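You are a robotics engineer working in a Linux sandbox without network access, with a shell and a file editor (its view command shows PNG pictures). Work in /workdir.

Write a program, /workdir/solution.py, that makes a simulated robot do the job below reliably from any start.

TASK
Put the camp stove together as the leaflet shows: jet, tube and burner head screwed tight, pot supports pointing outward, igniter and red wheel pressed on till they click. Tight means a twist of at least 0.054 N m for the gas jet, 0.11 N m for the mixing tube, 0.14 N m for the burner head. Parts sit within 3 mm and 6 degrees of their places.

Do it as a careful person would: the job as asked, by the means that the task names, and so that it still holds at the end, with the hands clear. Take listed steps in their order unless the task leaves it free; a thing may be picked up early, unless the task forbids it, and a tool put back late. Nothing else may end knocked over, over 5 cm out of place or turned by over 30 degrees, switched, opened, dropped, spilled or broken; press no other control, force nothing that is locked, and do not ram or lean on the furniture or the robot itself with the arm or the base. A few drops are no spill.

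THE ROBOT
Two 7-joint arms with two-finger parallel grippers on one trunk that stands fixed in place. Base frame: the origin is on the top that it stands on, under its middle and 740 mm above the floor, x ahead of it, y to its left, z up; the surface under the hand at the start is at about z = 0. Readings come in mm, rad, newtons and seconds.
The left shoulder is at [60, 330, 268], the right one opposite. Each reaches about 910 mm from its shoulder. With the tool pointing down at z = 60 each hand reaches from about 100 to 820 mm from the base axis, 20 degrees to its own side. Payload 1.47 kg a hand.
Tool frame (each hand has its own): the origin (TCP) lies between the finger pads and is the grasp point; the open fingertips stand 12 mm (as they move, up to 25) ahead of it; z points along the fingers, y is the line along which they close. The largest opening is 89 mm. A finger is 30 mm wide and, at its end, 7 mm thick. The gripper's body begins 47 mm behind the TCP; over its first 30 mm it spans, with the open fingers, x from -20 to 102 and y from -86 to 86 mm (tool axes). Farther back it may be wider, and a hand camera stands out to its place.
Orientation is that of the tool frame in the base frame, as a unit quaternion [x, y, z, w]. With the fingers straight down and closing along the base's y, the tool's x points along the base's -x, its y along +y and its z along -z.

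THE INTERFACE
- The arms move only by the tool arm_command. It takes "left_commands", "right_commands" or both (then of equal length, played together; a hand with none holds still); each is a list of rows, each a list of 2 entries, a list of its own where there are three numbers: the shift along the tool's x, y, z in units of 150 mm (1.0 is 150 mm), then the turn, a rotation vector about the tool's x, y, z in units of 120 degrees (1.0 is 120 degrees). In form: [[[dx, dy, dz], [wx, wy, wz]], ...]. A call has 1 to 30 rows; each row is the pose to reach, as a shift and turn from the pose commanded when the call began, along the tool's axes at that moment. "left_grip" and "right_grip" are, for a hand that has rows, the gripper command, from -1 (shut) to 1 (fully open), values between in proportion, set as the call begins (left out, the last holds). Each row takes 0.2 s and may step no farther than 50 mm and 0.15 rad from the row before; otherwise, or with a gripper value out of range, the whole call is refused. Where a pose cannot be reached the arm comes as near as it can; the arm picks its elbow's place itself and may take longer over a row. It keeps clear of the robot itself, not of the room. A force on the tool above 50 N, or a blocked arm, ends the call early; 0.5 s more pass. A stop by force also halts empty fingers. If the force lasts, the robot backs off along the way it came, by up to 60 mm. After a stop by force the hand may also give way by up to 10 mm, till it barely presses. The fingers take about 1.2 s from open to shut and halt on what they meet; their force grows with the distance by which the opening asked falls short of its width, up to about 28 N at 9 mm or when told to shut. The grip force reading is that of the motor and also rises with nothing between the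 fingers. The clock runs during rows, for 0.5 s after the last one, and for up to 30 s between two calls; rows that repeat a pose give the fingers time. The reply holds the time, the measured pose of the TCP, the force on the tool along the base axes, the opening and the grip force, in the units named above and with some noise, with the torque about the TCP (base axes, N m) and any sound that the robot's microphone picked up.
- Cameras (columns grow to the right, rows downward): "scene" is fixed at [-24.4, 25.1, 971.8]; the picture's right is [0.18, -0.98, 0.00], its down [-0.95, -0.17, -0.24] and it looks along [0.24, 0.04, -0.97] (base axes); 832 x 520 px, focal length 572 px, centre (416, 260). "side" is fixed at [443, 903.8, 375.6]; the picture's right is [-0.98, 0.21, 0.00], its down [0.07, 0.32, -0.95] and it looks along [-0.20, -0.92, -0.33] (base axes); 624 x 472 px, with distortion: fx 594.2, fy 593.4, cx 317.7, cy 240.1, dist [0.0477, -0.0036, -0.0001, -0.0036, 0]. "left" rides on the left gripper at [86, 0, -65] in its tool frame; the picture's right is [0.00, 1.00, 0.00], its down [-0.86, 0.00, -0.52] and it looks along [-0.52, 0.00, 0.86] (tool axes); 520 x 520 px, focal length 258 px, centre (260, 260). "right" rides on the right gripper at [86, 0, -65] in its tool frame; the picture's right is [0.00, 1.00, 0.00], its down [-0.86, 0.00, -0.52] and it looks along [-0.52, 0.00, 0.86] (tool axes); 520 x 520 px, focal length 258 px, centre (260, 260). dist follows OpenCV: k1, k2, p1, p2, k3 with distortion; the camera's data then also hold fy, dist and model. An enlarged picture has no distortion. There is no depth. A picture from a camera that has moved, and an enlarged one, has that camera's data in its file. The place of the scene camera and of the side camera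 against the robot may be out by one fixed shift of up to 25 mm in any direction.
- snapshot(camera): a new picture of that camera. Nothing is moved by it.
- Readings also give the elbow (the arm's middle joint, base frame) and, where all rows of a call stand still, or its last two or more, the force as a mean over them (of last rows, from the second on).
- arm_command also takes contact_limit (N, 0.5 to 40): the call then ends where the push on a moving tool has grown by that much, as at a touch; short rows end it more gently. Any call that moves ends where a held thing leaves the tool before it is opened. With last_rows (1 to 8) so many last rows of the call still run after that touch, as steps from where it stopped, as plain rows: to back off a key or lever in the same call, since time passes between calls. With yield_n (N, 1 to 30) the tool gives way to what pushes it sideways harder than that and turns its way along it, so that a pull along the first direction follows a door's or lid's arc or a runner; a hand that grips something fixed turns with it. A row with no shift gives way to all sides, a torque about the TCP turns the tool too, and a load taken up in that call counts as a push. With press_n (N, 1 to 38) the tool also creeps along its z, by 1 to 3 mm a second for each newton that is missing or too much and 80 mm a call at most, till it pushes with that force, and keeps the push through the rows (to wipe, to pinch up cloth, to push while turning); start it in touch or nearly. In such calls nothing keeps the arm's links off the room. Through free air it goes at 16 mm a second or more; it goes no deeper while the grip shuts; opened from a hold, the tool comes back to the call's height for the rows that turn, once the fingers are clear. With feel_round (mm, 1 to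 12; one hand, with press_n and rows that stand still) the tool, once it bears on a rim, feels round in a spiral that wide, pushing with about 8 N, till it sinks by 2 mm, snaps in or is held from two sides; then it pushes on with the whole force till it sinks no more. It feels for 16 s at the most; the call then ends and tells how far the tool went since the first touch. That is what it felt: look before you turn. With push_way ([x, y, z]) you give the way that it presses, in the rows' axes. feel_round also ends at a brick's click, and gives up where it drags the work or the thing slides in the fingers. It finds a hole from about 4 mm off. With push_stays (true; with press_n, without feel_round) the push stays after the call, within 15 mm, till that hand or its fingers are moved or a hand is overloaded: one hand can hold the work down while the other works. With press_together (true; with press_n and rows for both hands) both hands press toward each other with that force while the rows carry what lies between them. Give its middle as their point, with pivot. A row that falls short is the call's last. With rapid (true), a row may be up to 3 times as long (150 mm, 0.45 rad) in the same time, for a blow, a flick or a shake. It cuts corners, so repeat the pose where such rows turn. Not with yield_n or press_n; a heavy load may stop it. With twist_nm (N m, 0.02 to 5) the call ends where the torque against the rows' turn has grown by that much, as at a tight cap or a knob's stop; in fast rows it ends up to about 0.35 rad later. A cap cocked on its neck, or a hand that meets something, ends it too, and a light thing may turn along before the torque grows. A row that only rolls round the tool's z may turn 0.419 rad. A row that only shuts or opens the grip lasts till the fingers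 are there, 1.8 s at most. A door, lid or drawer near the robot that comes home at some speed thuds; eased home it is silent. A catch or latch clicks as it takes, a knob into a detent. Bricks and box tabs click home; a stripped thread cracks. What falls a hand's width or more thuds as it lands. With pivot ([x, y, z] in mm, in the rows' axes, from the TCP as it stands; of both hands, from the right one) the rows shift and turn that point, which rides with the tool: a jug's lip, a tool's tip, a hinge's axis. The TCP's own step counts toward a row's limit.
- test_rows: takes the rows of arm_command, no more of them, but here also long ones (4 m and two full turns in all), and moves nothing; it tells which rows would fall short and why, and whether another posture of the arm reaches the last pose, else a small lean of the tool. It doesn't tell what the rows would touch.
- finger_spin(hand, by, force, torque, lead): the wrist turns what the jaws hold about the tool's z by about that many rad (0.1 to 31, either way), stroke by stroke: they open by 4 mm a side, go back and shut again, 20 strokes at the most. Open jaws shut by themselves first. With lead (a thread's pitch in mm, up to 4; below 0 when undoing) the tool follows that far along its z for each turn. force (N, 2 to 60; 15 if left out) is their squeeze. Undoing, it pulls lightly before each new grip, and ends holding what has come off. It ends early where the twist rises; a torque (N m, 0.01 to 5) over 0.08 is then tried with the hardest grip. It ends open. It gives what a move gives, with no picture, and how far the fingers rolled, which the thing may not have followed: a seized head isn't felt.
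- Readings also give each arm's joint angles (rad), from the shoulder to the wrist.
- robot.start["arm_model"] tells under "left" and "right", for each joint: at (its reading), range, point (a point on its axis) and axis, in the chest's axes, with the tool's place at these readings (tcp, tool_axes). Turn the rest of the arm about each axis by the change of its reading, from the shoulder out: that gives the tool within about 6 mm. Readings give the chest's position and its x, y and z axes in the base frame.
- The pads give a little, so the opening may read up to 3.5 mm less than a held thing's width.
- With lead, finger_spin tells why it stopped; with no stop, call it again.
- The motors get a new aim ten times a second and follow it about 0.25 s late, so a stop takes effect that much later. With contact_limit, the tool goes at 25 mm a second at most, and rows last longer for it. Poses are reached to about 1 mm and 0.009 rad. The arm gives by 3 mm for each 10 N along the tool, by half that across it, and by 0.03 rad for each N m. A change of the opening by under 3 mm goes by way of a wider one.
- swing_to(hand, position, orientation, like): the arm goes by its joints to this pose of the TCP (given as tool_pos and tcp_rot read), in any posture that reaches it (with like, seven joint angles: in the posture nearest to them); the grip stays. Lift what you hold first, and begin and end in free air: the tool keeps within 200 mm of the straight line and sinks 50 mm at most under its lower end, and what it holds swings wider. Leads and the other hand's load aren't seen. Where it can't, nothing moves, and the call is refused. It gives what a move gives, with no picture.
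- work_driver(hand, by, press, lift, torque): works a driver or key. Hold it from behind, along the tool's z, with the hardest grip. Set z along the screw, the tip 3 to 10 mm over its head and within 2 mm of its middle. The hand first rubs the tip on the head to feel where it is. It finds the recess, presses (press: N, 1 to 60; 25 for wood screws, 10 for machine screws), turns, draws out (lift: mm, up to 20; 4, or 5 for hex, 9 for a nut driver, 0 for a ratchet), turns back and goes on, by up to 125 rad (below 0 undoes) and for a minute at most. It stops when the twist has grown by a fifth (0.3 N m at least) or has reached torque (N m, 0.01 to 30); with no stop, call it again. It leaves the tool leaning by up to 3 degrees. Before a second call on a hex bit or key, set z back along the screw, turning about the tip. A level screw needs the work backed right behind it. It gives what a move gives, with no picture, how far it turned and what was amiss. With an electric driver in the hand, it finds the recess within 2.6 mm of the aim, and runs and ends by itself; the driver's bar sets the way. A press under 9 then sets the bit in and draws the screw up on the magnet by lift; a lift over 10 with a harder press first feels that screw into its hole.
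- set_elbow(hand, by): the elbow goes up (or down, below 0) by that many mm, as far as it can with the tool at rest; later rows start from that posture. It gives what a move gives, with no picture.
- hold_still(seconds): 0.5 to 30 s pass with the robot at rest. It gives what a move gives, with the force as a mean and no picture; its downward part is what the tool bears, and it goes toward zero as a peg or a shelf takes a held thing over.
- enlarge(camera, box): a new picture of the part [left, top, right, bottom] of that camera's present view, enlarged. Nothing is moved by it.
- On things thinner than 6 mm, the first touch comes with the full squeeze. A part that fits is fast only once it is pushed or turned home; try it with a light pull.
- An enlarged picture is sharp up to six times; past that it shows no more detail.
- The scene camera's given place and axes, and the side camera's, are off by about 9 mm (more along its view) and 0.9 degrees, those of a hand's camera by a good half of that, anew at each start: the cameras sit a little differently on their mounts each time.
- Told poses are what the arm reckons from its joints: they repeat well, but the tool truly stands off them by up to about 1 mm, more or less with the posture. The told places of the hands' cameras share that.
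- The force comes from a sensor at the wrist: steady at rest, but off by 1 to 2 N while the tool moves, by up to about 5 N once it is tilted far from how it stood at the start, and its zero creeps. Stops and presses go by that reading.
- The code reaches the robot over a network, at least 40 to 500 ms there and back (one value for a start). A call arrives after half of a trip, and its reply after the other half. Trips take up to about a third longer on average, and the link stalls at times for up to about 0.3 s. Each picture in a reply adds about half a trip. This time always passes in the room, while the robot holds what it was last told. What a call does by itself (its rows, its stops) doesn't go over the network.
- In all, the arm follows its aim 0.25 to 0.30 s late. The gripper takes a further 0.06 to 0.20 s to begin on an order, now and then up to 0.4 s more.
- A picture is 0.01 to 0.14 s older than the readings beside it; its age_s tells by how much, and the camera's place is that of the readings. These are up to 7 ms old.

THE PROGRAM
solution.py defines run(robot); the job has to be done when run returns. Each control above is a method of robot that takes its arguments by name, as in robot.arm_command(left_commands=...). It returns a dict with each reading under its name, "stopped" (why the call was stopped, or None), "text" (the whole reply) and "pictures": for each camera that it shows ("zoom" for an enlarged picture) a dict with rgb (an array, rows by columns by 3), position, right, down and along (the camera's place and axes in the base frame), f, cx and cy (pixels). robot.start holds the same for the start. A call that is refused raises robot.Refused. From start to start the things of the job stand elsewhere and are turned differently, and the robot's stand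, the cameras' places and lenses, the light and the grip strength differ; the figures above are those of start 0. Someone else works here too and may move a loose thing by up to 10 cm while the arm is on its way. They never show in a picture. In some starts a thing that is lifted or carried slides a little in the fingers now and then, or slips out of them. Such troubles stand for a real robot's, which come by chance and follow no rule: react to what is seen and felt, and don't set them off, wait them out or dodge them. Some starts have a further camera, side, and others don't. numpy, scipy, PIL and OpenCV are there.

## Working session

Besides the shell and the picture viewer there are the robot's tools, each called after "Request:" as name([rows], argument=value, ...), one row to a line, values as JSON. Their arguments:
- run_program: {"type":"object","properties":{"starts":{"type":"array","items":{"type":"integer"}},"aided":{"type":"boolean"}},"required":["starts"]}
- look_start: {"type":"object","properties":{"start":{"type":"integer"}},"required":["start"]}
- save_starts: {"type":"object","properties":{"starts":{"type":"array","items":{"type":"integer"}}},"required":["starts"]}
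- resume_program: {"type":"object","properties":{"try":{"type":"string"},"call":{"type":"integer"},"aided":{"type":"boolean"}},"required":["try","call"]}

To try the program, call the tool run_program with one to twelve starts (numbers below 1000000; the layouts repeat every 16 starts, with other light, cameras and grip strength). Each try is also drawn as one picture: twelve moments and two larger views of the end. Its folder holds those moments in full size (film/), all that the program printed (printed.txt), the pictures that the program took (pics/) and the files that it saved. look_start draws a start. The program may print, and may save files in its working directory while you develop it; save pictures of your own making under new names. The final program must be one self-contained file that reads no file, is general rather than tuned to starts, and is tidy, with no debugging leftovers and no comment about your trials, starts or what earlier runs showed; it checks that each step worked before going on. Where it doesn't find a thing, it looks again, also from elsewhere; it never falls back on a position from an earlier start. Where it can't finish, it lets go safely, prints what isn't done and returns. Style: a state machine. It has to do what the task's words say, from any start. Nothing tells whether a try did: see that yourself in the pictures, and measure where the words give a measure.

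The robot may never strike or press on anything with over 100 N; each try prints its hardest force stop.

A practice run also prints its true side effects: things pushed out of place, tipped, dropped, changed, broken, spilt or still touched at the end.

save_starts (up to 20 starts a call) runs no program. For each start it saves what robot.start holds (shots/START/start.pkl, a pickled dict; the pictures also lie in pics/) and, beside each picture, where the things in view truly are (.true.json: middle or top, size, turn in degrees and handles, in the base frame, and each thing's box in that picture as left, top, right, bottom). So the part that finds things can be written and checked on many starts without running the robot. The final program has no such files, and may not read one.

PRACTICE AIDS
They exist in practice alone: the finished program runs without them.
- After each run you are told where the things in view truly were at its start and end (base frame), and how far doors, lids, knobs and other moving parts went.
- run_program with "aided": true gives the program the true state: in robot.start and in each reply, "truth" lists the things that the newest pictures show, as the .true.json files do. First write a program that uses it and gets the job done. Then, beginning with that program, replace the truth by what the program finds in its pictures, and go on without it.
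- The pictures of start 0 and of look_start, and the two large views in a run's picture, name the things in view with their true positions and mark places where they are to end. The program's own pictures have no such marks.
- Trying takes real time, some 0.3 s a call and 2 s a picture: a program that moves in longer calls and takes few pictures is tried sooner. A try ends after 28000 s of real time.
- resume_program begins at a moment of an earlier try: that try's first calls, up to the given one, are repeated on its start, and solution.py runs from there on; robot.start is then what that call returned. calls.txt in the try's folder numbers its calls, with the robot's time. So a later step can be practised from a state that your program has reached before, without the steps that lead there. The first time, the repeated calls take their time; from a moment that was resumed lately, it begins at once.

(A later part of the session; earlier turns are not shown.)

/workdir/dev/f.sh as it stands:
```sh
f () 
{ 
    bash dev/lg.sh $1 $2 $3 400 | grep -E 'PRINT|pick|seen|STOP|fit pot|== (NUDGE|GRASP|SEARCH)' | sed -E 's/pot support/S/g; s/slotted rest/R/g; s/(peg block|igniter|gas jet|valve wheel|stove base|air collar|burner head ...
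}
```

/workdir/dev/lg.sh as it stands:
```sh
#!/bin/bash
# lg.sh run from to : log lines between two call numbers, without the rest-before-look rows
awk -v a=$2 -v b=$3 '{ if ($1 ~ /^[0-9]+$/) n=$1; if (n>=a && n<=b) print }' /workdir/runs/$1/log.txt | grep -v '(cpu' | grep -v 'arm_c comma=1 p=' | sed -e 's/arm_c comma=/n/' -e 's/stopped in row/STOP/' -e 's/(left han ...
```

Request:
run_program(starts=[37,38,44,32,35,40,33,43,53,54,57,42], aided=true)

```text
start 37: the program ran to its end; ended at 176 s after 108 calls; force stops 0; side effects: none; picture: runs/030_start37/film.png
truly, at the start (base frame, mm): stove base middle [275.0, 138.0, 17.0], turned -91.0 degrees; air collar middle [415.0, 386.0, 9.0], turned -81.0 degrees; wind guard middle [240.0, 397.0, 7.0], turned 121.0 degrees; pot support middle [216.0, -139.0, 56.0], turned -83.0 degrees; pot support middle [264.0, -133.0, 56.0], turned -83.0 degrees; pot support middle [312.0, -127.0, 56.0], turned -83.0 degrees; pot support middle [359.0, -121.0, 56.0], turned -83.0 degrees; gas jet middle [325.0, -38.0, 8.0], turned 74.0 degrees; mixing tube middle [469.0, 447.0, 29.0], turned 151.0 degrees; burner head middle [425.0, 89.0, 16.0], turned 153.0 degrees; igniter middle [235.0, 281.0, 31.0], turned 47.0 degrees; valve wheel middle [421.0, 28.0, 9.0], turned 13.0 degrees; slotted rest middle [288.0, -129.0, 14.0], turned -83.0 degrees; peg block middle [340.0, 12.0, 11.0], turned -90.0 degrees; leaflet middle [631.0, 255.0, 133.0], turned -84.0 degrees
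truly, at the end (base frame, mm): stove base middle [275.0, 138.0, 17.0], turned -91.0 degrees; air collar middle [415.0, 386.0, 9.0], turned -81.0 degrees; wind guard middle [240.0, 397.0, 7.0], turned 121.0 degrees; pot support middle [242.0, 92.0, 58.0], turned -136.0 degrees; pot support middle [264.0, -133.0, 56.0], turned -83.0 degrees; pot support middle [311.0, -127.0, 56.0], turned -83.0 degrees; pot support middle [359.0, -121.0, 56.0], turned -83.0 degrees; gas jet middle [325.0, -38.0, 8.0], turned 74.0 degrees; mixing tube middle [469.0, 447.0, 29.0], turned 151.0 degrees; burner head middle [425.0, 89.0, 16.0], turned 153.0 degrees; igniter middle [235.0, 281.0, 31.0], turned 47.0 degrees; valve wheel middle [421.0, 28.0, 9.0], turned 13.0 degrees
[44] drop from 144 aside 13
[105] pot support: 0.0 mm high, 0.8 mm aside, leaning by 3.8 degrees
[108] Not done: pot support, pot support, pot support
clock 176.2 calls 108

start 38: the program ran to its end; ended at 160 s after 96 calls; force stops 0; side effects: none; picture: runs/030_start38/film.png
truly, at the start (base frame, mm): stove base middle [363.0, -268.0, 17.0], turned -52.0 degrees; air collar middle [367.0, -45.0, 9.0], turned -114.0 degrees; wind guard middle [99.0, -183.0, 7.0], turned -101.0 degrees; pot support middle [433.0, -550.0, 56.0], turned -46.0 degrees; pot support middle [467.0, -517.0, 56.0], turned -46.0 degrees; pot support middle [502.0, -483.0, 56.0], turned -46.0 degrees; pot support middle [536.0, -450.0, 56.0], turned -46.0 degrees; gas jet middle [231.0, -312.0, 8.0], turned -99.0 degrees; mixing tube middle [494.0, -194.0, 29.0], turned -94.0 degrees; burner head middle [251.0, -141.0, 16.0], turned 111.0 degrees; igniter middle [396.0, -434.0, 31.0], turned 138.0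 degrees; valve wheel middle [597.0, -244.0, 9.0], turned -7.0 degrees; leaflet middle [630.0, -34.0, 133.0], turned -47.0 degrees; slotted rest middle [484.0, -499.0, 14.0], turned -46.0 degrees; peg block middle [515.0, -317.0, 11.0], turned -45.0 degrees
truly, at the end (base frame, mm): stove base middle [363.0, -268.0, 17.0], turned -52.0 degrees; air collar middle [367.0, -45.0, 9.0], turned -114.0 degrees; wind guard middle [99.0, -183.0, 7.0], turned -101.0 degrees; pot support middle [383.0, -192.0, 58.0], turned 83.0 degrees; pot support middle [467.0, -517.0, 56.0], turned -46.0 degrees; pot support middle [502.0, -483.0, 56.0], turned -46.0 degrees; pot support middle [536.0, -449.0, 56.0], turned -46.0 degrees; gas jet middle [231.0, -312.0, 8.0], turned -99.0 degrees; mixing tube middle [494.0, -194.0, 29.0], turned -94.0 degrees; burner head middle [251.0, -141.0, 16.0], turned 111.0 degrees; igniter middle [396.0, -434.0, 31.0], turned 138.0 degrees; valve wheel middle [597.0, -244.0, 9.0], turned -7.0 degrees
[44] drop from 59 aside 10
[93] pot support: -0.1 mm high, 1.0 mm aside, leaning by 3.5 degrees
[96] Not done: pot support, pot support, pot support
clock 159.5 calls 96

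start 44: the program ran to its end; ended at 188 s after 103 calls; force stops 0; side effects: none; picture: runs/030_start44/film.png
truly, at the start (base frame, mm): stove base middle [266.0, 71.0, 17.0], turned 102.0 degrees; air collar middle [171.0, 294.0, 9.0], turned 93.0 degrees; wind guard middle [213.0, 224.0, 7.0], turned -171.0 degrees; pot support middle [317.0, -192.0, 56.0], turned -111.0 degrees; pot support middle [362.0, -209.0, 56.0], turned -111.0 degrees; pot support middle [407.0, -226.0, 56.0], turned -111.0 degrees; pot support middle [452.0, -243.0, 56.0], turned -111.0 degrees; gas jet middle [411.0, 67.0, 8.0], turned -59.0 degrees; mixing tube middle [491.0, 72.0, 29.0], turned 37.0 degrees; burner head middle [344.0, 259.0, 16.0], turned -88.0 degrees; igniter middle [132.0, -99.0, 31.0], turned 94.0 degrees; valve wheel middle [403.0, -99.0, 9.0], turned -47.0 degrees; slotted rest middle [385.0, -216.0, 14.0], turned -111.0 degrees; peg block middle [340.0, -88.0, 11.0], turned -90.0 degrees; leaflet middle [645.0, 98.0, 133.0], turned -84.0 degrees
truly, at the end (base frame, mm): stove base middle [266.0, 71.0, 17.0], turned 102.0 degrees; air collar middle [171.0, 294.0, 9.0], turned 93.0 degrees; wind guard middle [213.0, 224.0, 7.0], turned -171.0 degrees; pot support middle [317.0, -192.0, 56.0], turned -111.0 degrees; pot support middle [362.0, -209.0, 56.0], turned -111.0 degrees; pot support middle [407.0, -226.0, 56.0], turned -111.0 degrees; pot support middle [195.0, 104.0, 58.0], turned 147.0 degrees; gas jet middle [411.0, 67.0, 8.0], turned -59.0 degrees; mixing tube middle [491.0, 72.0, 29.0], turned 37.0 degrees; burner head middle [344.0, 259.0, 16.0], turned -88.0 degrees; igniter middle [132.0, -99.0, 31.0],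 turned 94.0 degrees; valve wheel middle [403.0, -99.0, 9.0], turned -47.0 degrees
[34] the slotted rest isn't where it was
[50] drop from 134 aside 17
[100] pot support: -0.2 mm high, 0.5 mm aside, leaning by 3.8 degrees
[103] Not done: pot support, pot support, pot support
clock 187.8 calls 103

start 32: the program ran to its end; ended at 134 s after 86 calls; force stops 0; side effects: none; picture: runs/030_start32/film.png
truly, at the start (base frame, mm): stove base middle [238.0, 104.0, 17.0], turned 110.0 degrees; air collar middle [398.0, 201.0, 9.0], turned 167.0 degrees; wind guard middle [486.0, 376.0, 7.0], turned 162.0 degrees; pot support middle [191.0, -145.0, 56.0], turned -85.0 degrees; pot support middle [238.0, -141.0, 56.0], turned -85.0 degrees; pot support middle [286.0, -137.0, 56.0], turned -85.0 degrees; pot support middle [334.0, -133.0, 56.0], turned -85.0 degrees; gas jet middle [187.0, 388.0, 8.0], turned 4.0 degrees; mixing tube middle [250.0, 377.0, 29.0], turned 30.0 degrees; burner head middle [429.0, 125.0, 16.0], turned 153.0 degrees; igniter middle [118.0, -155.0, 31.0], turned -125.0 degrees; valve wheel middle [253.0, 267.0, 9.0], turned -25.0 degrees; slotted rest middle [262.0, -138.0, 14.0], turned -85.0 degrees; peg block middle [340.0, -38.0, 11.0], turned -90.0 degrees; leaflet middle [603.0, 104.0, 133.0], turned -85.0 degrees
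truly, at the end (base frame, mm): stove base middle [238.0, 104.0, 17.0], turned 110.0 degrees; air collar middle [398.0, 201.0, 9.0], turned 167.0 degrees; wind guard middle [486.0, 376.0, 7.0], turned 162.0 degrees; pot support middle [284.0, 70.0, 58.0], turned -25.0 degrees; pot support middle [238.0, -141.0, 56.0], turned -85.0 degrees; pot support middle [286.0, -137.0, 56.0], turned -85.0 degrees; pot support middle [334.0, -133.0, 56.0], turned -85.0 degrees; gas jet middle [187.0, 388.0, 8.0], turned 4.0 degrees; mixing tube middle [250.0, 377.0, 29.0], turned 30.0 degrees; burner head middle [429.0, 125.0, 16.0], turned 153.0 degrees; igniter middle [118.0, -155.0, 31.0], turned -125.0 degrees; valve wheel middle [253.0, 267.0, 9.0], turned -25.0 degrees
[44] drop from 93 aside 0
[83] pot support: 0.1 mm high, 1.6 mm aside, leaning by 4.1 degrees
[86] Not done: pot support, pot support, pot support
clock 134.4 calls 86

start 35: the program ran to its end; ended at 538 s after 271 calls; force stops 0; side effects: stove arm1 is still touched; picture: runs/030_start35/film.png
truly, at the start (base frame, mm): stove base middle [272.0, 40.0, 17.0], turned -88.0 degrees; air collar middle [330.0, 370.0, 9.0], turned 167.0 degrees; wind guard middle [21.0, 175.0, 7.0], turned 58.0 degrees; pot support middle [71.0, -146.0, 56.0], turned -105.0 degrees; pot support middle [117.0, -159.0, 56.0], turned -105.0 degrees; pot support middle [164.0, -171.0, 56.0], turned -105.0 degrees; pot support middle [210.0, -183.0, 56.0], turned -105.0 degrees; gas jet middle [214.0, 269.0, 8.0], turned 154.0 degrees; mixing tube middle [252.0, 350.0, 29.0], turned -128.0 degrees; burner head middle [235.0, 207.0, 16.0], turned 94.0 degrees; igniter middle [141.0, 129.0,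 31.0], turned 3.0 degrees; valve wheel middle [177.0, -277.0, 9.0], turned -66.0 degrees; leaflet middle [549.0, 96.0, 133.0], turned -87.0 degrees; peg block middle [290.0, -88.0, 11.0], turned -90.0 degrees; slotted rest middle [141.0, -164.0, 14.0], turned -105.0 degrees
truly, at the end (base frame, mm): stove base middle [272.0, 40.0, 17.0], turned -88.0 degrees; air collar middle [330.0, 370.0, 9.0], turned 167.0 degrees; wind guard middle [21.0, 175.0, 7.0], turned 58.0 degrees; pot support middle [332.0, 88.0, 58.0], turned 47.0 degrees; pot support middle [242.0, -8.0, 58.0], turned -133.0 degrees; pot support middle [336.0, -5.0, 58.0], turned -43.0 degrees; pot support middle [241.0, 85.0, 58.0], turned 137.0 degrees; gas jet middle [214.0, 269.0, 8.0], turned 154.0 degrees; mixing tube middle [252.0, 350.0, 29.0], turned -128.0 degrees; burner head middle [235.0, 207.0, 16.0], turned 94.0 degrees; igniter middle [141.0, 129.0, 31.0], turned 3.0 degrees; valve wheel middle [177.0, -277.0, 9.0], turned -66.0 degrees; peg block middle [290.0, -88.0, 11.0], turned -90.0 degrees; leaflet middle [549.0, 96.0, 133.0], turned -87.0 degrees; slotted rest middle [140.0, -164.0, 14.0], turned -105.0 degrees
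[46] drop from 46 aside 11
[54] study: swing_to was refused: it found no way there; nothing moved
[82] pot support: -0.2 mm high, 0.5 mm aside, leaning by 3.0 degrees
[116] pot support: 0.0 mm high, 0.6 mm aside, leaning by 3.9 degrees
[149] pot support: -0.6 mm high, 1.0 mm aside, leaning by 0.8 degrees
[152] study: swing_to was refused: it found no way there; nothing moved
[154] study: swing_to was refused: it found no way there; nothing moved
[169] aim: the arm fell short
[224] grasp: the fingers didn't shut on the pot support
[250] hand_over: swing_to was refused: it found no way there; nothing moved
Traceback (most recent call last):
  File "solution.py", line 2427, in run
    job.run()
    ~~~~~~~^^
  File "solution.py", line 1669, in run
    state = getattr(self, state.name.lower())() if self.effort <= STATES_PER_STEP else State.GIVE_UP
            ~~~~~~~~~~~~~~~~~~~~~~~~~~~~~~~~~^^
  File "solution.py", line 2349, in g
    return f(self)
  File "solution.py", line 2110, in lower
    self.let_go(target.seat.moved(UP * resting), target.holder)
    ~~~~~~~~~~~^^^^^^^^^^^^^^^^^^^^^^^^^^^^^^^^^^^^^^^^^^^^^^^^
  File "solution.py", line 2142, in let_go
    self.arm.set_fingers(max(self.arm.opening, self.part.kind.width) + RELEASE_PLAY)
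    ~~~~~~~~~~~~~~~~~~~~^^^^^^^^^^^^^^^^^^^^^^^^^^^^^^^^^^^^^^^^^^^^^^^^^^^^^^^^^^^^
  File "solution.py", line 937, in set_fingers
    self.stay(opening=opening)
    ~~~~~~~~~^^^^^^^^^^^^^^^^^
  File "solution.py", line 932, in stay
    self.follow([self.aim] * rows, **options)
    ~~~~~~~~~~~^^^^^^^^^^^^^^^^^^^^^^^^^^^^^^
  File "solution.py", line 902, in follow
    stop = self.call("arm_command", **{f"{self.side}_commands": rows}, **options)
  File "solution.py", line 876, in call
    reply = getattr(self.robot, control)(**arguments)
  File "solution.py", line 2325, in call
    if _S['n'] > _S.get('limit', 1300): raise RuntimeError("call limit")
                                        ^^^^^^^^^^^^^^^^^^^^^^^^^^^^^^^^
RuntimeError: call limit

clock 538.1 calls 271

start 40: the program ran to its end; ended at 332 s after 206 calls; force stops 0; side effects: none; picture: runs/030_start40/film.png
truly, at the start (base frame, mm): stove base middle [308.0, 76.0, 17.0], turned -107.0 degrees; air collar middle [417.0, 269.0, 9.0], turned -57.0 degrees; wind guard middle [286.0, 406.0, 7.0], turned -92.0 degrees; pot support middle [143.0, -201.0, 56.0], turned -80.0 degrees; pot support middle [191.0, -192.0, 56.0], turned -80.0 degrees; pot support middle [238.0, -184.0, 56.0], turned -80.0 degrees; pot support middle [285.0, -176.0, 56.0], turned -80.0 degrees; gas jet middle [249.0, -53.0, 8.0], turned -162.0 degrees; mixing tube middle [125.0, 235.0, 29.0], turned 33.0 degrees; burner head middle [323.0, 220.0, 16.0], turned -146.0 degrees; igniter middle [443.0, -86.0, 31.0], turned -2.0 degrees; valve wheel middle [406.0, -182.0, 9.0], turned 57.0 degrees; leaflet middle [599.0, 131.0, 133.0], turned -88.0 degrees; peg block middle [340.0, -88.0, 11.0],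 turned -90.0 degrees; slotted rest middle [214.0, -187.0, 14.0], turned -80.0 degrees
truly, at the end (base frame, mm): stove base middle [308.0, 76.0, 17.0], turned -107.0 degrees; air collar middle [417.0, 269.0, 9.0], turned -57.0 degrees; wind guard middle [286.0, 406.0, 7.0], turned -92.0 degrees; pot support middle [292.0, 129.0, 58.0], turned 118.0 degrees; pot support middle [263.0, 40.0, 58.0], turned -152.0 degrees; pot support middle [382.0, 103.0, 58.0], turned 28.0 degrees; pot support middle [354.0, 16.0, 58.0], turned -62.0 degrees; gas jet middle [249.0, -53.0, 8.0], turned -162.0 degrees; mixing tube middle [125.0, 235.0, 29.0], turned 33.0 degrees; burner head middle [323.0, 220.0, 16.0], turned -146.0 degrees; igniter middle [443.0, -86.0, 31.0], turned -2.0 degrees; valve wheel middle [406.0, -182.0, 9.0], turned 57.0 degrees
[44] drop from 121 aside 0
[93] pot support: -0.4 mm high, 1.2 mm aside, leaning by 3.6 degrees
[130] pot support: -0.0 mm high, 1.3 mm aside, leaning by 3.9 degrees
[165] pot support: -0.3 mm high, 1.6 mm aside, leaning by 2.2 degrees
[203] pot support: -0.4 mm high, 1.5 mm aside, leaning by 0.9 degrees
[206] The stove is put together.
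clock 332.3 calls 206

start 33: the program ran to its end; ended at 454 s after 243 calls; force stops 0; side effects: none; picture: runs/030_start33/film.png
truly, at the start (base frame, mm): stove base middle [214.0, 46.0, 17.0], turned 58.0 degrees; air collar middle [164.0, 346.0, 9.0], turned 165.0 degrees; wind guard middle [388.0, 345.0, 7.0], turned -116.0 degrees; pot support middle [225.0, -242.0, 56.0], turned -90.0 degrees; pot support middle [273.0, -242.0, 56.0], turned -90.0 degrees; pot support middle [321.0, -242.0, 56.0], turned -90.0 degrees; pot support middle [369.0, -243.0, 56.0], turned -90.0 degrees; gas jet middle [357.0, -153.0, 8.0], turned -10.0 degrees; mixing tube middle [404.0, 236.0, 29.0], turned 153.0 degrees; burner head middle [387.0, 137.0, 16.0], turned -47.0 degrees; igniter middle [388.0, 33.0, 31.0], turned 169.0 degrees; valve wheel middle [91.0, -179.0, 9.0], turned -173.0 degrees; leaflet middle [572.0, -41.0, 133.0], turned -79.0 degrees; slotted rest middle [297.0, -241.0, 14.0], turned -90.0 degrees; peg block middle [290.0, -138.0, 11.0], turned -90.0 degrees
truly, at the end (base frame, mm): stove base middle [214.0, 46.0, 17.0], turned 58.0 degrees; air collar middle [164.0, 346.0, 9.0], turned 165.0 degrees; wind guard middle [388.0, 345.0, 7.0], turned -116.0 degrees; pot support middle [186.0, 117.0, 58.0], turned 103.0 degrees; pot support middle [264.0, 69.0, 58.0], turned 13.0 degrees; pot support middle [217.0, -11.0, 58.0], turned -77.0 degrees; pot support middle [137.0, 39.0, 58.0], turned -166.0 degrees; gas jet middle [357.0, -153.0, 8.0], turned -10.0 degrees; mixing tube middle [404.0, 236.0, 29.0], turned 153.0 degrees; burner head middle [387.0, 137.0, 16.0], turned -47.0 degrees; igniter middle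 [388.0, 33.0, 31.0], turned 169.0 degrees; valve wheel middle [91.0, -179.0, 9.0], turned -173.0 degrees
[44] drop from 102 aside 0
[89] pot support: -0.1 mm high, 0.5 mm aside, leaning by 0.3 degrees
[122] pot support: -0.6 mm high, 1.4 mm aside, leaning by 1.7 degrees
[155] pot support: -0.1 mm high, 0.9 mm aside, leaning by 4.0 degrees
[240] pot support: -0.3 mm high, 0.8 mm aside, leaning by 0.2 degrees
[243] The stove is put together.
clock 454.2 calls 243

start 43: the program ran to its end; ended at 376 s after 224 calls; force stops 0; side effects: none; picture: runs/030_start43/film.png
truly, at the start (base frame, mm): stove base middle [247.0, 104.0, 17.0], turned -84.0 degrees; air collar middle [356.0, 280.0, 9.0], turned 101.0 degrees; wind guard middle [417.0, 389.0, 7.0], turned -80.0 degrees; pot support middle [196.0, -122.0, 56.0], turned -95.0 degrees; pot support middle [244.0, -127.0, 56.0], turned -95.0 degrees; pot support middle [291.0, -131.0, 56.0], turned -95.0 degrees; pot support middle [339.0, -136.0, 56.0], turned -95.0 degrees; gas jet middle [182.0, 277.0, 8.0], turned 161.0 degrees; mixing tube middle [195.0, 406.0, 29.0], turned -144.0 degrees; burner head middle [241.0, 265.0, 16.0], turned -160.0 degrees; igniter middle [431.0, -10.0, 31.0], turned 174.0 degrees; valve wheel middle [416.0, -264.0, 9.0], turned -57.0 degrees; peg block middle [340.0, -38.0, 11.0], turned -90.0 degrees; leaflet middle [604.0, -20.0, 133.0], turned -85.0 degrees; slotted rest middle [268.0, -128.0, 14.0], turned -95.0 degrees
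truly, at the end (base frame, mm): stove base middle [247.0, 104.0, 17.0], turned -84.0 degrees; air collar middle [356.0, 280.0, 9.0], turned 101.0 degrees; wind guard middle [417.0, 389.0, 7.0], turned -80.0 degrees; pot support middle [210.0, 147.0, 58.0], turned 141.0 degrees; pot support middle [303.0, 156.0, 58.0], turned 51.0 degrees; pot support middle [314.0, 64.0, 58.0], turned -39.0 degrees; pot support middle [221.0, 53.0, 58.0], turned -129.0 degrees; gas jet middle [182.0, 277.0, 8.0], turned 161.0 degrees; mixing tube middle [195.0, 406.0, 29.0], turned -144.0 degrees; burner head middle [241.0, 265.0, 16.0], turned -160.0 degrees; igniter middle [431.0, -10.0, 31.0], turned 174.0 degrees; valve wheel middle [416.0, -264.0, 9.0], turned -57.0 degrees
[43] drop from 129 aside 7
[69] grasp: the fingers didn't shut on the pot support
[101] pot support: -0.2 mm high, 1.4 mm aside, leaning by 3.6 degrees
[136] pot support: 0.0 mm high, 1.1 mm aside, leaning by 2.8 degrees
[169] pot support: -0.6 mm high, 1.3 mm aside, leaning by 0.9 degrees
[221] pot support: -0.1 mm high, 0.9 mm aside, leaning by 3.8 degrees
[224] The stove is put together.
clock 375.7 calls 224

start 53: the program ran to its end; ended at 154 s after 98 calls; force stops 0; side effects: none; picture: runs/030_start53/film.png
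truly, at the start (base frame, mm): stove base middle [275.0, 138.0, 17.0], turned -91.0 degrees; air collar middle [415.0, 386.0, 9.0], turned -81.0 degrees; wind guard middle [240.0, 397.0, 7.0], turned 121.0 degrees; pot support middle [216.0, -139.0, 56.0], turned -83.0 degrees; pot support middle [264.0, -133.0, 56.0], turned -83.0 degrees; pot support middle [312.0, -127.0, 56.0], turned -83.0 degrees; pot support middle [359.0, -121.0, 56.0], turned -83.0 degrees; gas jet middle [325.0, -38.0, 8.0], turned 74.0 degrees; mixing tube middle [469.0, 447.0, 29.0], turned 151.0 degrees; burner head middle [425.0, 89.0, 16.0], turned 153.0 degrees; igniter middle [235.0, 281.0, 31.0], turned 47.0 degrees; valve wheel middle [421.0, 28.0, 9.0], turned 13.0 degrees; leaflet middle [631.0, 255.0, 133.0], turned -84.0 degrees; slotted rest middle [288.0, -129.0, 14.0], turned -83.0 degrees; peg block middle [340.0, 12.0, 11.0], turned -90.0 degrees
truly, at the end (base frame, mm): stove base middle [275.0, 138.0, 17.0], turned -91.0 degrees; air collar middle [415.0, 386.0, 9.0], turned -81.0 degrees; wind guard middle [240.0, 397.0, 7.0], turned 121.0 degrees; pot support middle [336.0, 91.0, 58.0], turned -47.0 degrees; pot support middle [266.0, -133.0, 56.0], turned -83.0 degrees; pot support middle [311.0, -127.0, 56.0], turned -83.0 degrees; pot support middle [359.0, -121.0, 56.0], turned -83.0 degrees; gas jet middle [325.0, -38.0, 8.0], turned 74.0 degrees; mixing tube middle [469.0, 447.0, 29.0], turned 151.0 degrees; burner head middle [425.0, 89.0, 16.0], turned 153.0 degrees; igniter middle [235.0, 281.0, 31.0], turned 47.0 degrees; valve wheel middle [421.0, 28.0, 9.0], turned 13.0 degrees
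[44] drop from 68 aside 0
[95] pot support: -0.1 mm high, 1.2 mm aside, leaning by 2.2 degrees
[98] Not done: pot support, pot support, pot support
clock 154.3 calls 98

start 54: the program ran to its end; ended at 342 s after 209 calls; force stops 0; side effects: none; picture: runs/030_start54/film.png
truly, at the start (base frame, mm): stove base middle [363.0, -268.0, 17.0], turned -52.0 degrees; air collar middle [367.0, -45.0, 9.0], turned -114.0 degrees; wind guard middle [99.0, -183.0, 7.0], turned -101.0 degrees; pot support middle [433.0, -550.0, 56.0], turned -46.0 degrees; pot support middle [467.0, -517.0, 56.0], turned -46.0 degrees; pot support middle [502.0, -483.0, 56.0], turned -46.0 degrees; pot support middle [536.0, -450.0, 56.0], turned -46.0 degrees; gas jet middle [231.0, -312.0, 8.0], turned -99.0 degrees; mixing tube middle [494.0, -194.0, 29.0], turned -94.0 degrees; burner head middle [251.0, -141.0, 16.0], turned 111.0 degrees; igniter middle [396.0, -434.0, 31.0], turned 138.0 degrees; valve wheel middle [597.0, -244.0, 9.0], turned -7.0 degrees; leaflet middle [630.0, -34.0, 133.0], turned -47.0 degrees; slotted rest middle [484.0, -499.0, 14.0], turned -46.0 degrees; peg block middle [515.0, -317.0, 11.0], turned -45.0 degrees
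truly, at the end (base frame, mm): stove base middle [363.0, -268.0, 17.0], turned -52.0 degrees; air collar middle [367.0, -45.0, 9.0], turned -114.0 degrees; wind guard middle [99.0, -183.0, 7.0], turned -101.0 degrees; pot support middle [311.0, -251.0, 58.0], turned 173.0 degrees; pot support middle [383.0, -192.0, 58.0], turned 84.0 degrees; pot support middle [368.0, -325.0, 58.0], turned -96.0 degrees; pot support middle [442.0, -266.0, 58.0], turned -6.0 degrees; gas jet middle [231.0, -312.0, 8.0], turned -99.0 degrees; mixing tube middle [494.0, -194.0, 29.0], turned -94.0 degrees; burner head middle [251.0, -141.0, 16.0], turned 111.0 degrees; igniter middle [396.0, -434.0, 31.0], turned 138.0 degrees; valve wheel middle [597.0, -244.0, 9.0], turned -7.0 degrees
[45] drop from 98 aside 14
[92] pot support: 0.1 mm high, 1.4 mm aside, leaning by 3.8 degrees
[126] pot support: -0.0 mm high, 1.4 mm aside, leaning by 3.9 degrees
[159] pot support: 0.2 mm high, 1.4 mm aside, leaning by 4.2 degrees
[206] pot support: -0.4 mm high, 0.9 mm aside, leaning by 0.4 degrees
[209] The stove is put together.
clock 341.6 calls 209

start 57: the program ran to its end; ended at 475 s after 271 calls; force stops 0; side effects: none; picture: runs/030_start57/film.png
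truly, at the start (base frame, mm): stove base middle [248.0, 156.0, 17.0], turned 91.0 degrees; air collar middle [322.0, 285.0, 9.0], turned 90.0 degrees; wind guard middle [229.0, 403.0, 7.0], turned 153.0 degrees; pot support middle [191.0, -124.0, 56.0], turned -87.0 degrees; pot support middle [239.0, -122.0, 56.0], turned -87.0 degrees; pot support middle [287.0, -119.0, 56.0], turned -87.0 degrees; pot support middle [335.0, -117.0, 56.0], turned -87.0 degrees; gas jet middle [264.0, 305.0, 8.0], turned 30.0 degrees; mixing tube middle [316.0, 419.0, 29.0], turned -170.0 degrees; burner head middle [235.0, 10.0, 16.0], turned 20.0 degrees; igniter middle [179.0, 50.0, 31.0], turned -32.0 degrees; valve wheel middle [420.0, 131.0, 9.0], turned -32.0 degrees; slotted rest middle [263.0, -119.0, 14.0], turned -87.0 degrees; peg block middle [340.0, 12.0, 11.0], turned -90.0 degrees; leaflet middle [622.0, 78.0, 133.0], turned -101.0 degrees
truly, at the end (base frame, mm): stove base middle [248.0, 156.0, 17.0], turned 91.0 degrees; air collar middle [322.0, 285.0, 9.0], turned 90.0 degrees; wind guard middle [229.0, 403.0, 7.0], turned 153.0 degrees; pot support middle [409.0, 1.0, 13.0], turned 2.0 degrees; pot support middle [281.0, 109.0, 58.0], turned -44.0 degrees; pot support middle [186.0, 108.0, 58.0], turned -134.0 degrees; pot support middle [276.0, 203.0, 58.0], turned 46.0 degrees; gas jet middle [264.0, 305.0, 8.0], turned 30.0 degrees; mixing tube middle [316.0, 419.0, 29.0], turned -170.0 degrees; burner head middle [235.0, 10.0, 16.0], turned 20.0 degrees; igniter middle [179.0, 50.0, 31.0], turned -32.0 degrees; valve wheel middle [420.0, 131.0, 9.0], turned -32.0 degrees; peg block middle [339.0, 12.0, 11.0], turned -91.0 degrees; slotted rest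 middle [264.0, -116.0, 14.0], turned -89.0 degrees; leaflet middle [622.0, 78.0, 133.0], turned -101.0 degrees
[43] drop from 66 aside 12
[64] aim: the arm fell short
[71] the slotted rest isn't where it was
[88] grasp: the fingers met something on the way to the pot support
[109] grasp: the pot support has left the fingers
[150] hand_over: stopped in row 1 (right hand): the held thing left the tool; the commanded pose is now the measured one
[198] pot support: 0.1 mm high, 1.3 mm aside, leaning by 4.1 degrees
[231] pot support: 0.0 mm high, 1.3 mm aside, leaning by 4.1 degrees
[265] pot support: -0.3 mm high, 1.4 mm aside, leaning by 1.2 degrees
Traceback (most recent call last):
  File "solution.py", line 2427, in run
    job.run()
    ~~~~~~~^^
  File "solution.py", line 1669, in run
    state = getattr(self, state.name.lower())() if self.effort <= STATES_PER_STEP else State.GIVE_UP
            ~~~~~~~~~~~~~~~~~~~~~~~~~~~~~~~~~^^
  File "solution.py", line 2349, in g
    return f(self)
  File "solution.py", line 1934, in study
    views.append(arm.look(spot, 190))
                 ~~~~~~~~^^^^^^^^^^^
  File "solution.py", line 961, in look
    self.stay()
    ~~~~~~~~~^^
  File "solution.py", line 932, in stay
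    self.follow([self.aim] * rows, **options)
    ~~~~~~~~~~~^^^^^^^^^^^^^^^^^^^^^^^^^^^^^^
  File "solution.py", line 902, in follow
    stop = self.call("arm_command", **{f"{self.side}_commands": rows}, **options)
  File "solution.py", line 876, in call
    reply = getattr(self.robot, control)(**arguments)
  File "solution.py", line 2325, in call
    if _S['n'] > _S.get('limit', 1300): raise RuntimeError("call limit")
                                        ^^^^^^^^^^^^^^^^^^^^^^^^^^^^^^^^
RuntimeError: call limit

clock 474.6 calls 271

start 42: the program ran to its end; ended at 170 s after 102 calls; force stops 0; side effects: none; picture: runs/030_start42/film.png
truly, at the start (base frame, mm): stove base middle [188.0, 23.0, 17.0], turned 174.0 degrees; air collar middle [383.0, 392.0, 9.0], turned -15.0 degrees; wind guard middle [372.0, 216.0, 7.0], turned -155.0 degrees; pot support middle [136.0, -132.0, 56.0], turned -89.0 degrees; pot support middle [184.0, -131.0, 56.0], turned -89.0 degrees; pot support middle [232.0, -130.0, 56.0], turned -89.0 degrees; pot support middle [280.0, -129.0, 56.0], turned -89.0 degrees; gas jet middle [440.0, 49.0, 8.0], turned -128.0 degrees; mixing tube middle [213.0, 301.0, 29.0], turned 143.0 degrees; burner head middle [196.0, 220.0, 16.0], turned -112.0 degrees; igniter middle [327.0, 173.0, 31.0], turned -41.0 degrees; valve wheel middle [323.0, -226.0, 9.0], turned -92.0 degrees; peg block middle [340.0, -38.0, 11.0], turned -90.0 degrees; leaflet middle [614.0, -1.0, 133.0], turned -97.0 degrees; slotted rest middle [208.0, -129.0, 14.0], turned -89.0 degrees
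truly, at the end (base frame, mm): stove base middle [188.0, 23.0, 17.0], turned 174.0 degrees; air collar middle [383.0, 392.0, 9.0], turned -15.0 degrees; wind guard middle [372.0, 216.0, 7.0], turned -155.0 degrees; pot support middle [145.0, 60.0, 58.0], turned 129.0 degrees; pot support middle [184.0, -131.0, 56.0], turned -89.0 degrees; pot support middle [232.0, -130.0, 56.0], turned -89.0 degrees; pot support middle [280.0, -129.0, 56.0], turned -89.0 degrees; gas jet middle [440.0, 49.0, 8.0], turned -128.0 degrees; mixing tube middle [213.0, 301.0, 29.0], turned 143.0 degrees; burner head middle [196.0, 220.0, 16.0], turned -112.0 degrees; igniter middle [327.0, 173.0, 31.0], turned -41.0 degrees; valve wheel middle [323.0, -226.0, 9.0], turned -92.0 degrees
[46] drop from 91 aside 0
[99] pot support: -0.1 mm high, 0.7 mm aside, leaning by 3.8 degrees
[102] Not done: pot support, pot support, pot support
clock 170.2 calls 102
```

```bash
cd /workdir && wc -l src/*.py && source dev/f.sh && f 030_start35 45 60 && echo ... && f 030_start35 145 175 && echo ... && f 030_start35 240 256
```

```text
   221 src/a_geo.py
   127 src/b_things.py
   197 src/c_vision.py
   192 src/d_find.py
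   244 src/e_arm.py
   224 src/f_table.py
   404 src/g_plan.py
   699 src/h_job.py
  2308 total
PRINT drop from 46 aside 11
 [52] seen: R [140.3 -162.8] ERR=[0.3 1.2 -0.2];  S [110.3 -172.1] ERR=[6.1 1.6 -0.1] | missing: []
PRINT study: swing_to was refused: it found no way there; nothing moved
 pick S right cost=18.5 p=[118.8 -150.8 107.1] r=189 roll=2 lean=8 push=[]
 [59] seen: R [139.8 -163.7] ERR=[-0.2 0.3 -0.2];  S [110.8 -169.6] ERR=[6.8 2. 0.7] | missing: []
 pick S right cost=12.6 p=[118. -152.3 107.1] r=187 roll=3 lean=8 push=[]
...
 [149] fit S q=0.93 p=[246.6 78.2 11.6] yaw=136.5 tilt=0.8 moved=[-1. -0.2 -0.6] ERR=[-0.7 -0.1 -1. ]
PRINT S: -0.6 mm high, 1.0 mm aside, leaning by 0.8 degrees
PRINT study: swing_to was refused: it found no way there; nothing moved
PRINT study: swing_to was refused: it found no way there; nothing moved
 [167] fit pot STUDY q=0.86 mid=[59.1 -177.5 12. ] pitch=-13 ny=-0.97 ERR=[1.1 0.5 -0. ]
 pick S right cost=86.6 p=[95.1 -171.5 43.8] r=162 roll=-53 lean=11 push=[]
PRINT aim: the arm fell short
...
 241 t=479 r n3 conta=5 p=[304.2 -204.3 27.7] yaw=122 tilt=11.7 F=[-0.4 0.1 1.6] Tz=-0.010 w=27.6 j7=-122 j3=-4 STOP 3 touch
 [248] fit S q=0.74 p=[291.7 -186.5 29.8] yaw=-147.3 tilt=89.6 moved=[-0.2 -1. -0.8] ERR=[0.1 0.3 -0.9]
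PRINT hand_over: swing_to was refused: it found no way there; nothing moved
 [254] fit S q=0.72 p=[300.1 0.6 279.8] yaw=-0.6 tilt=0.3 moved=[-0.3 0.5 -0. ] ERR=[0.6 1.3 0.1]
```

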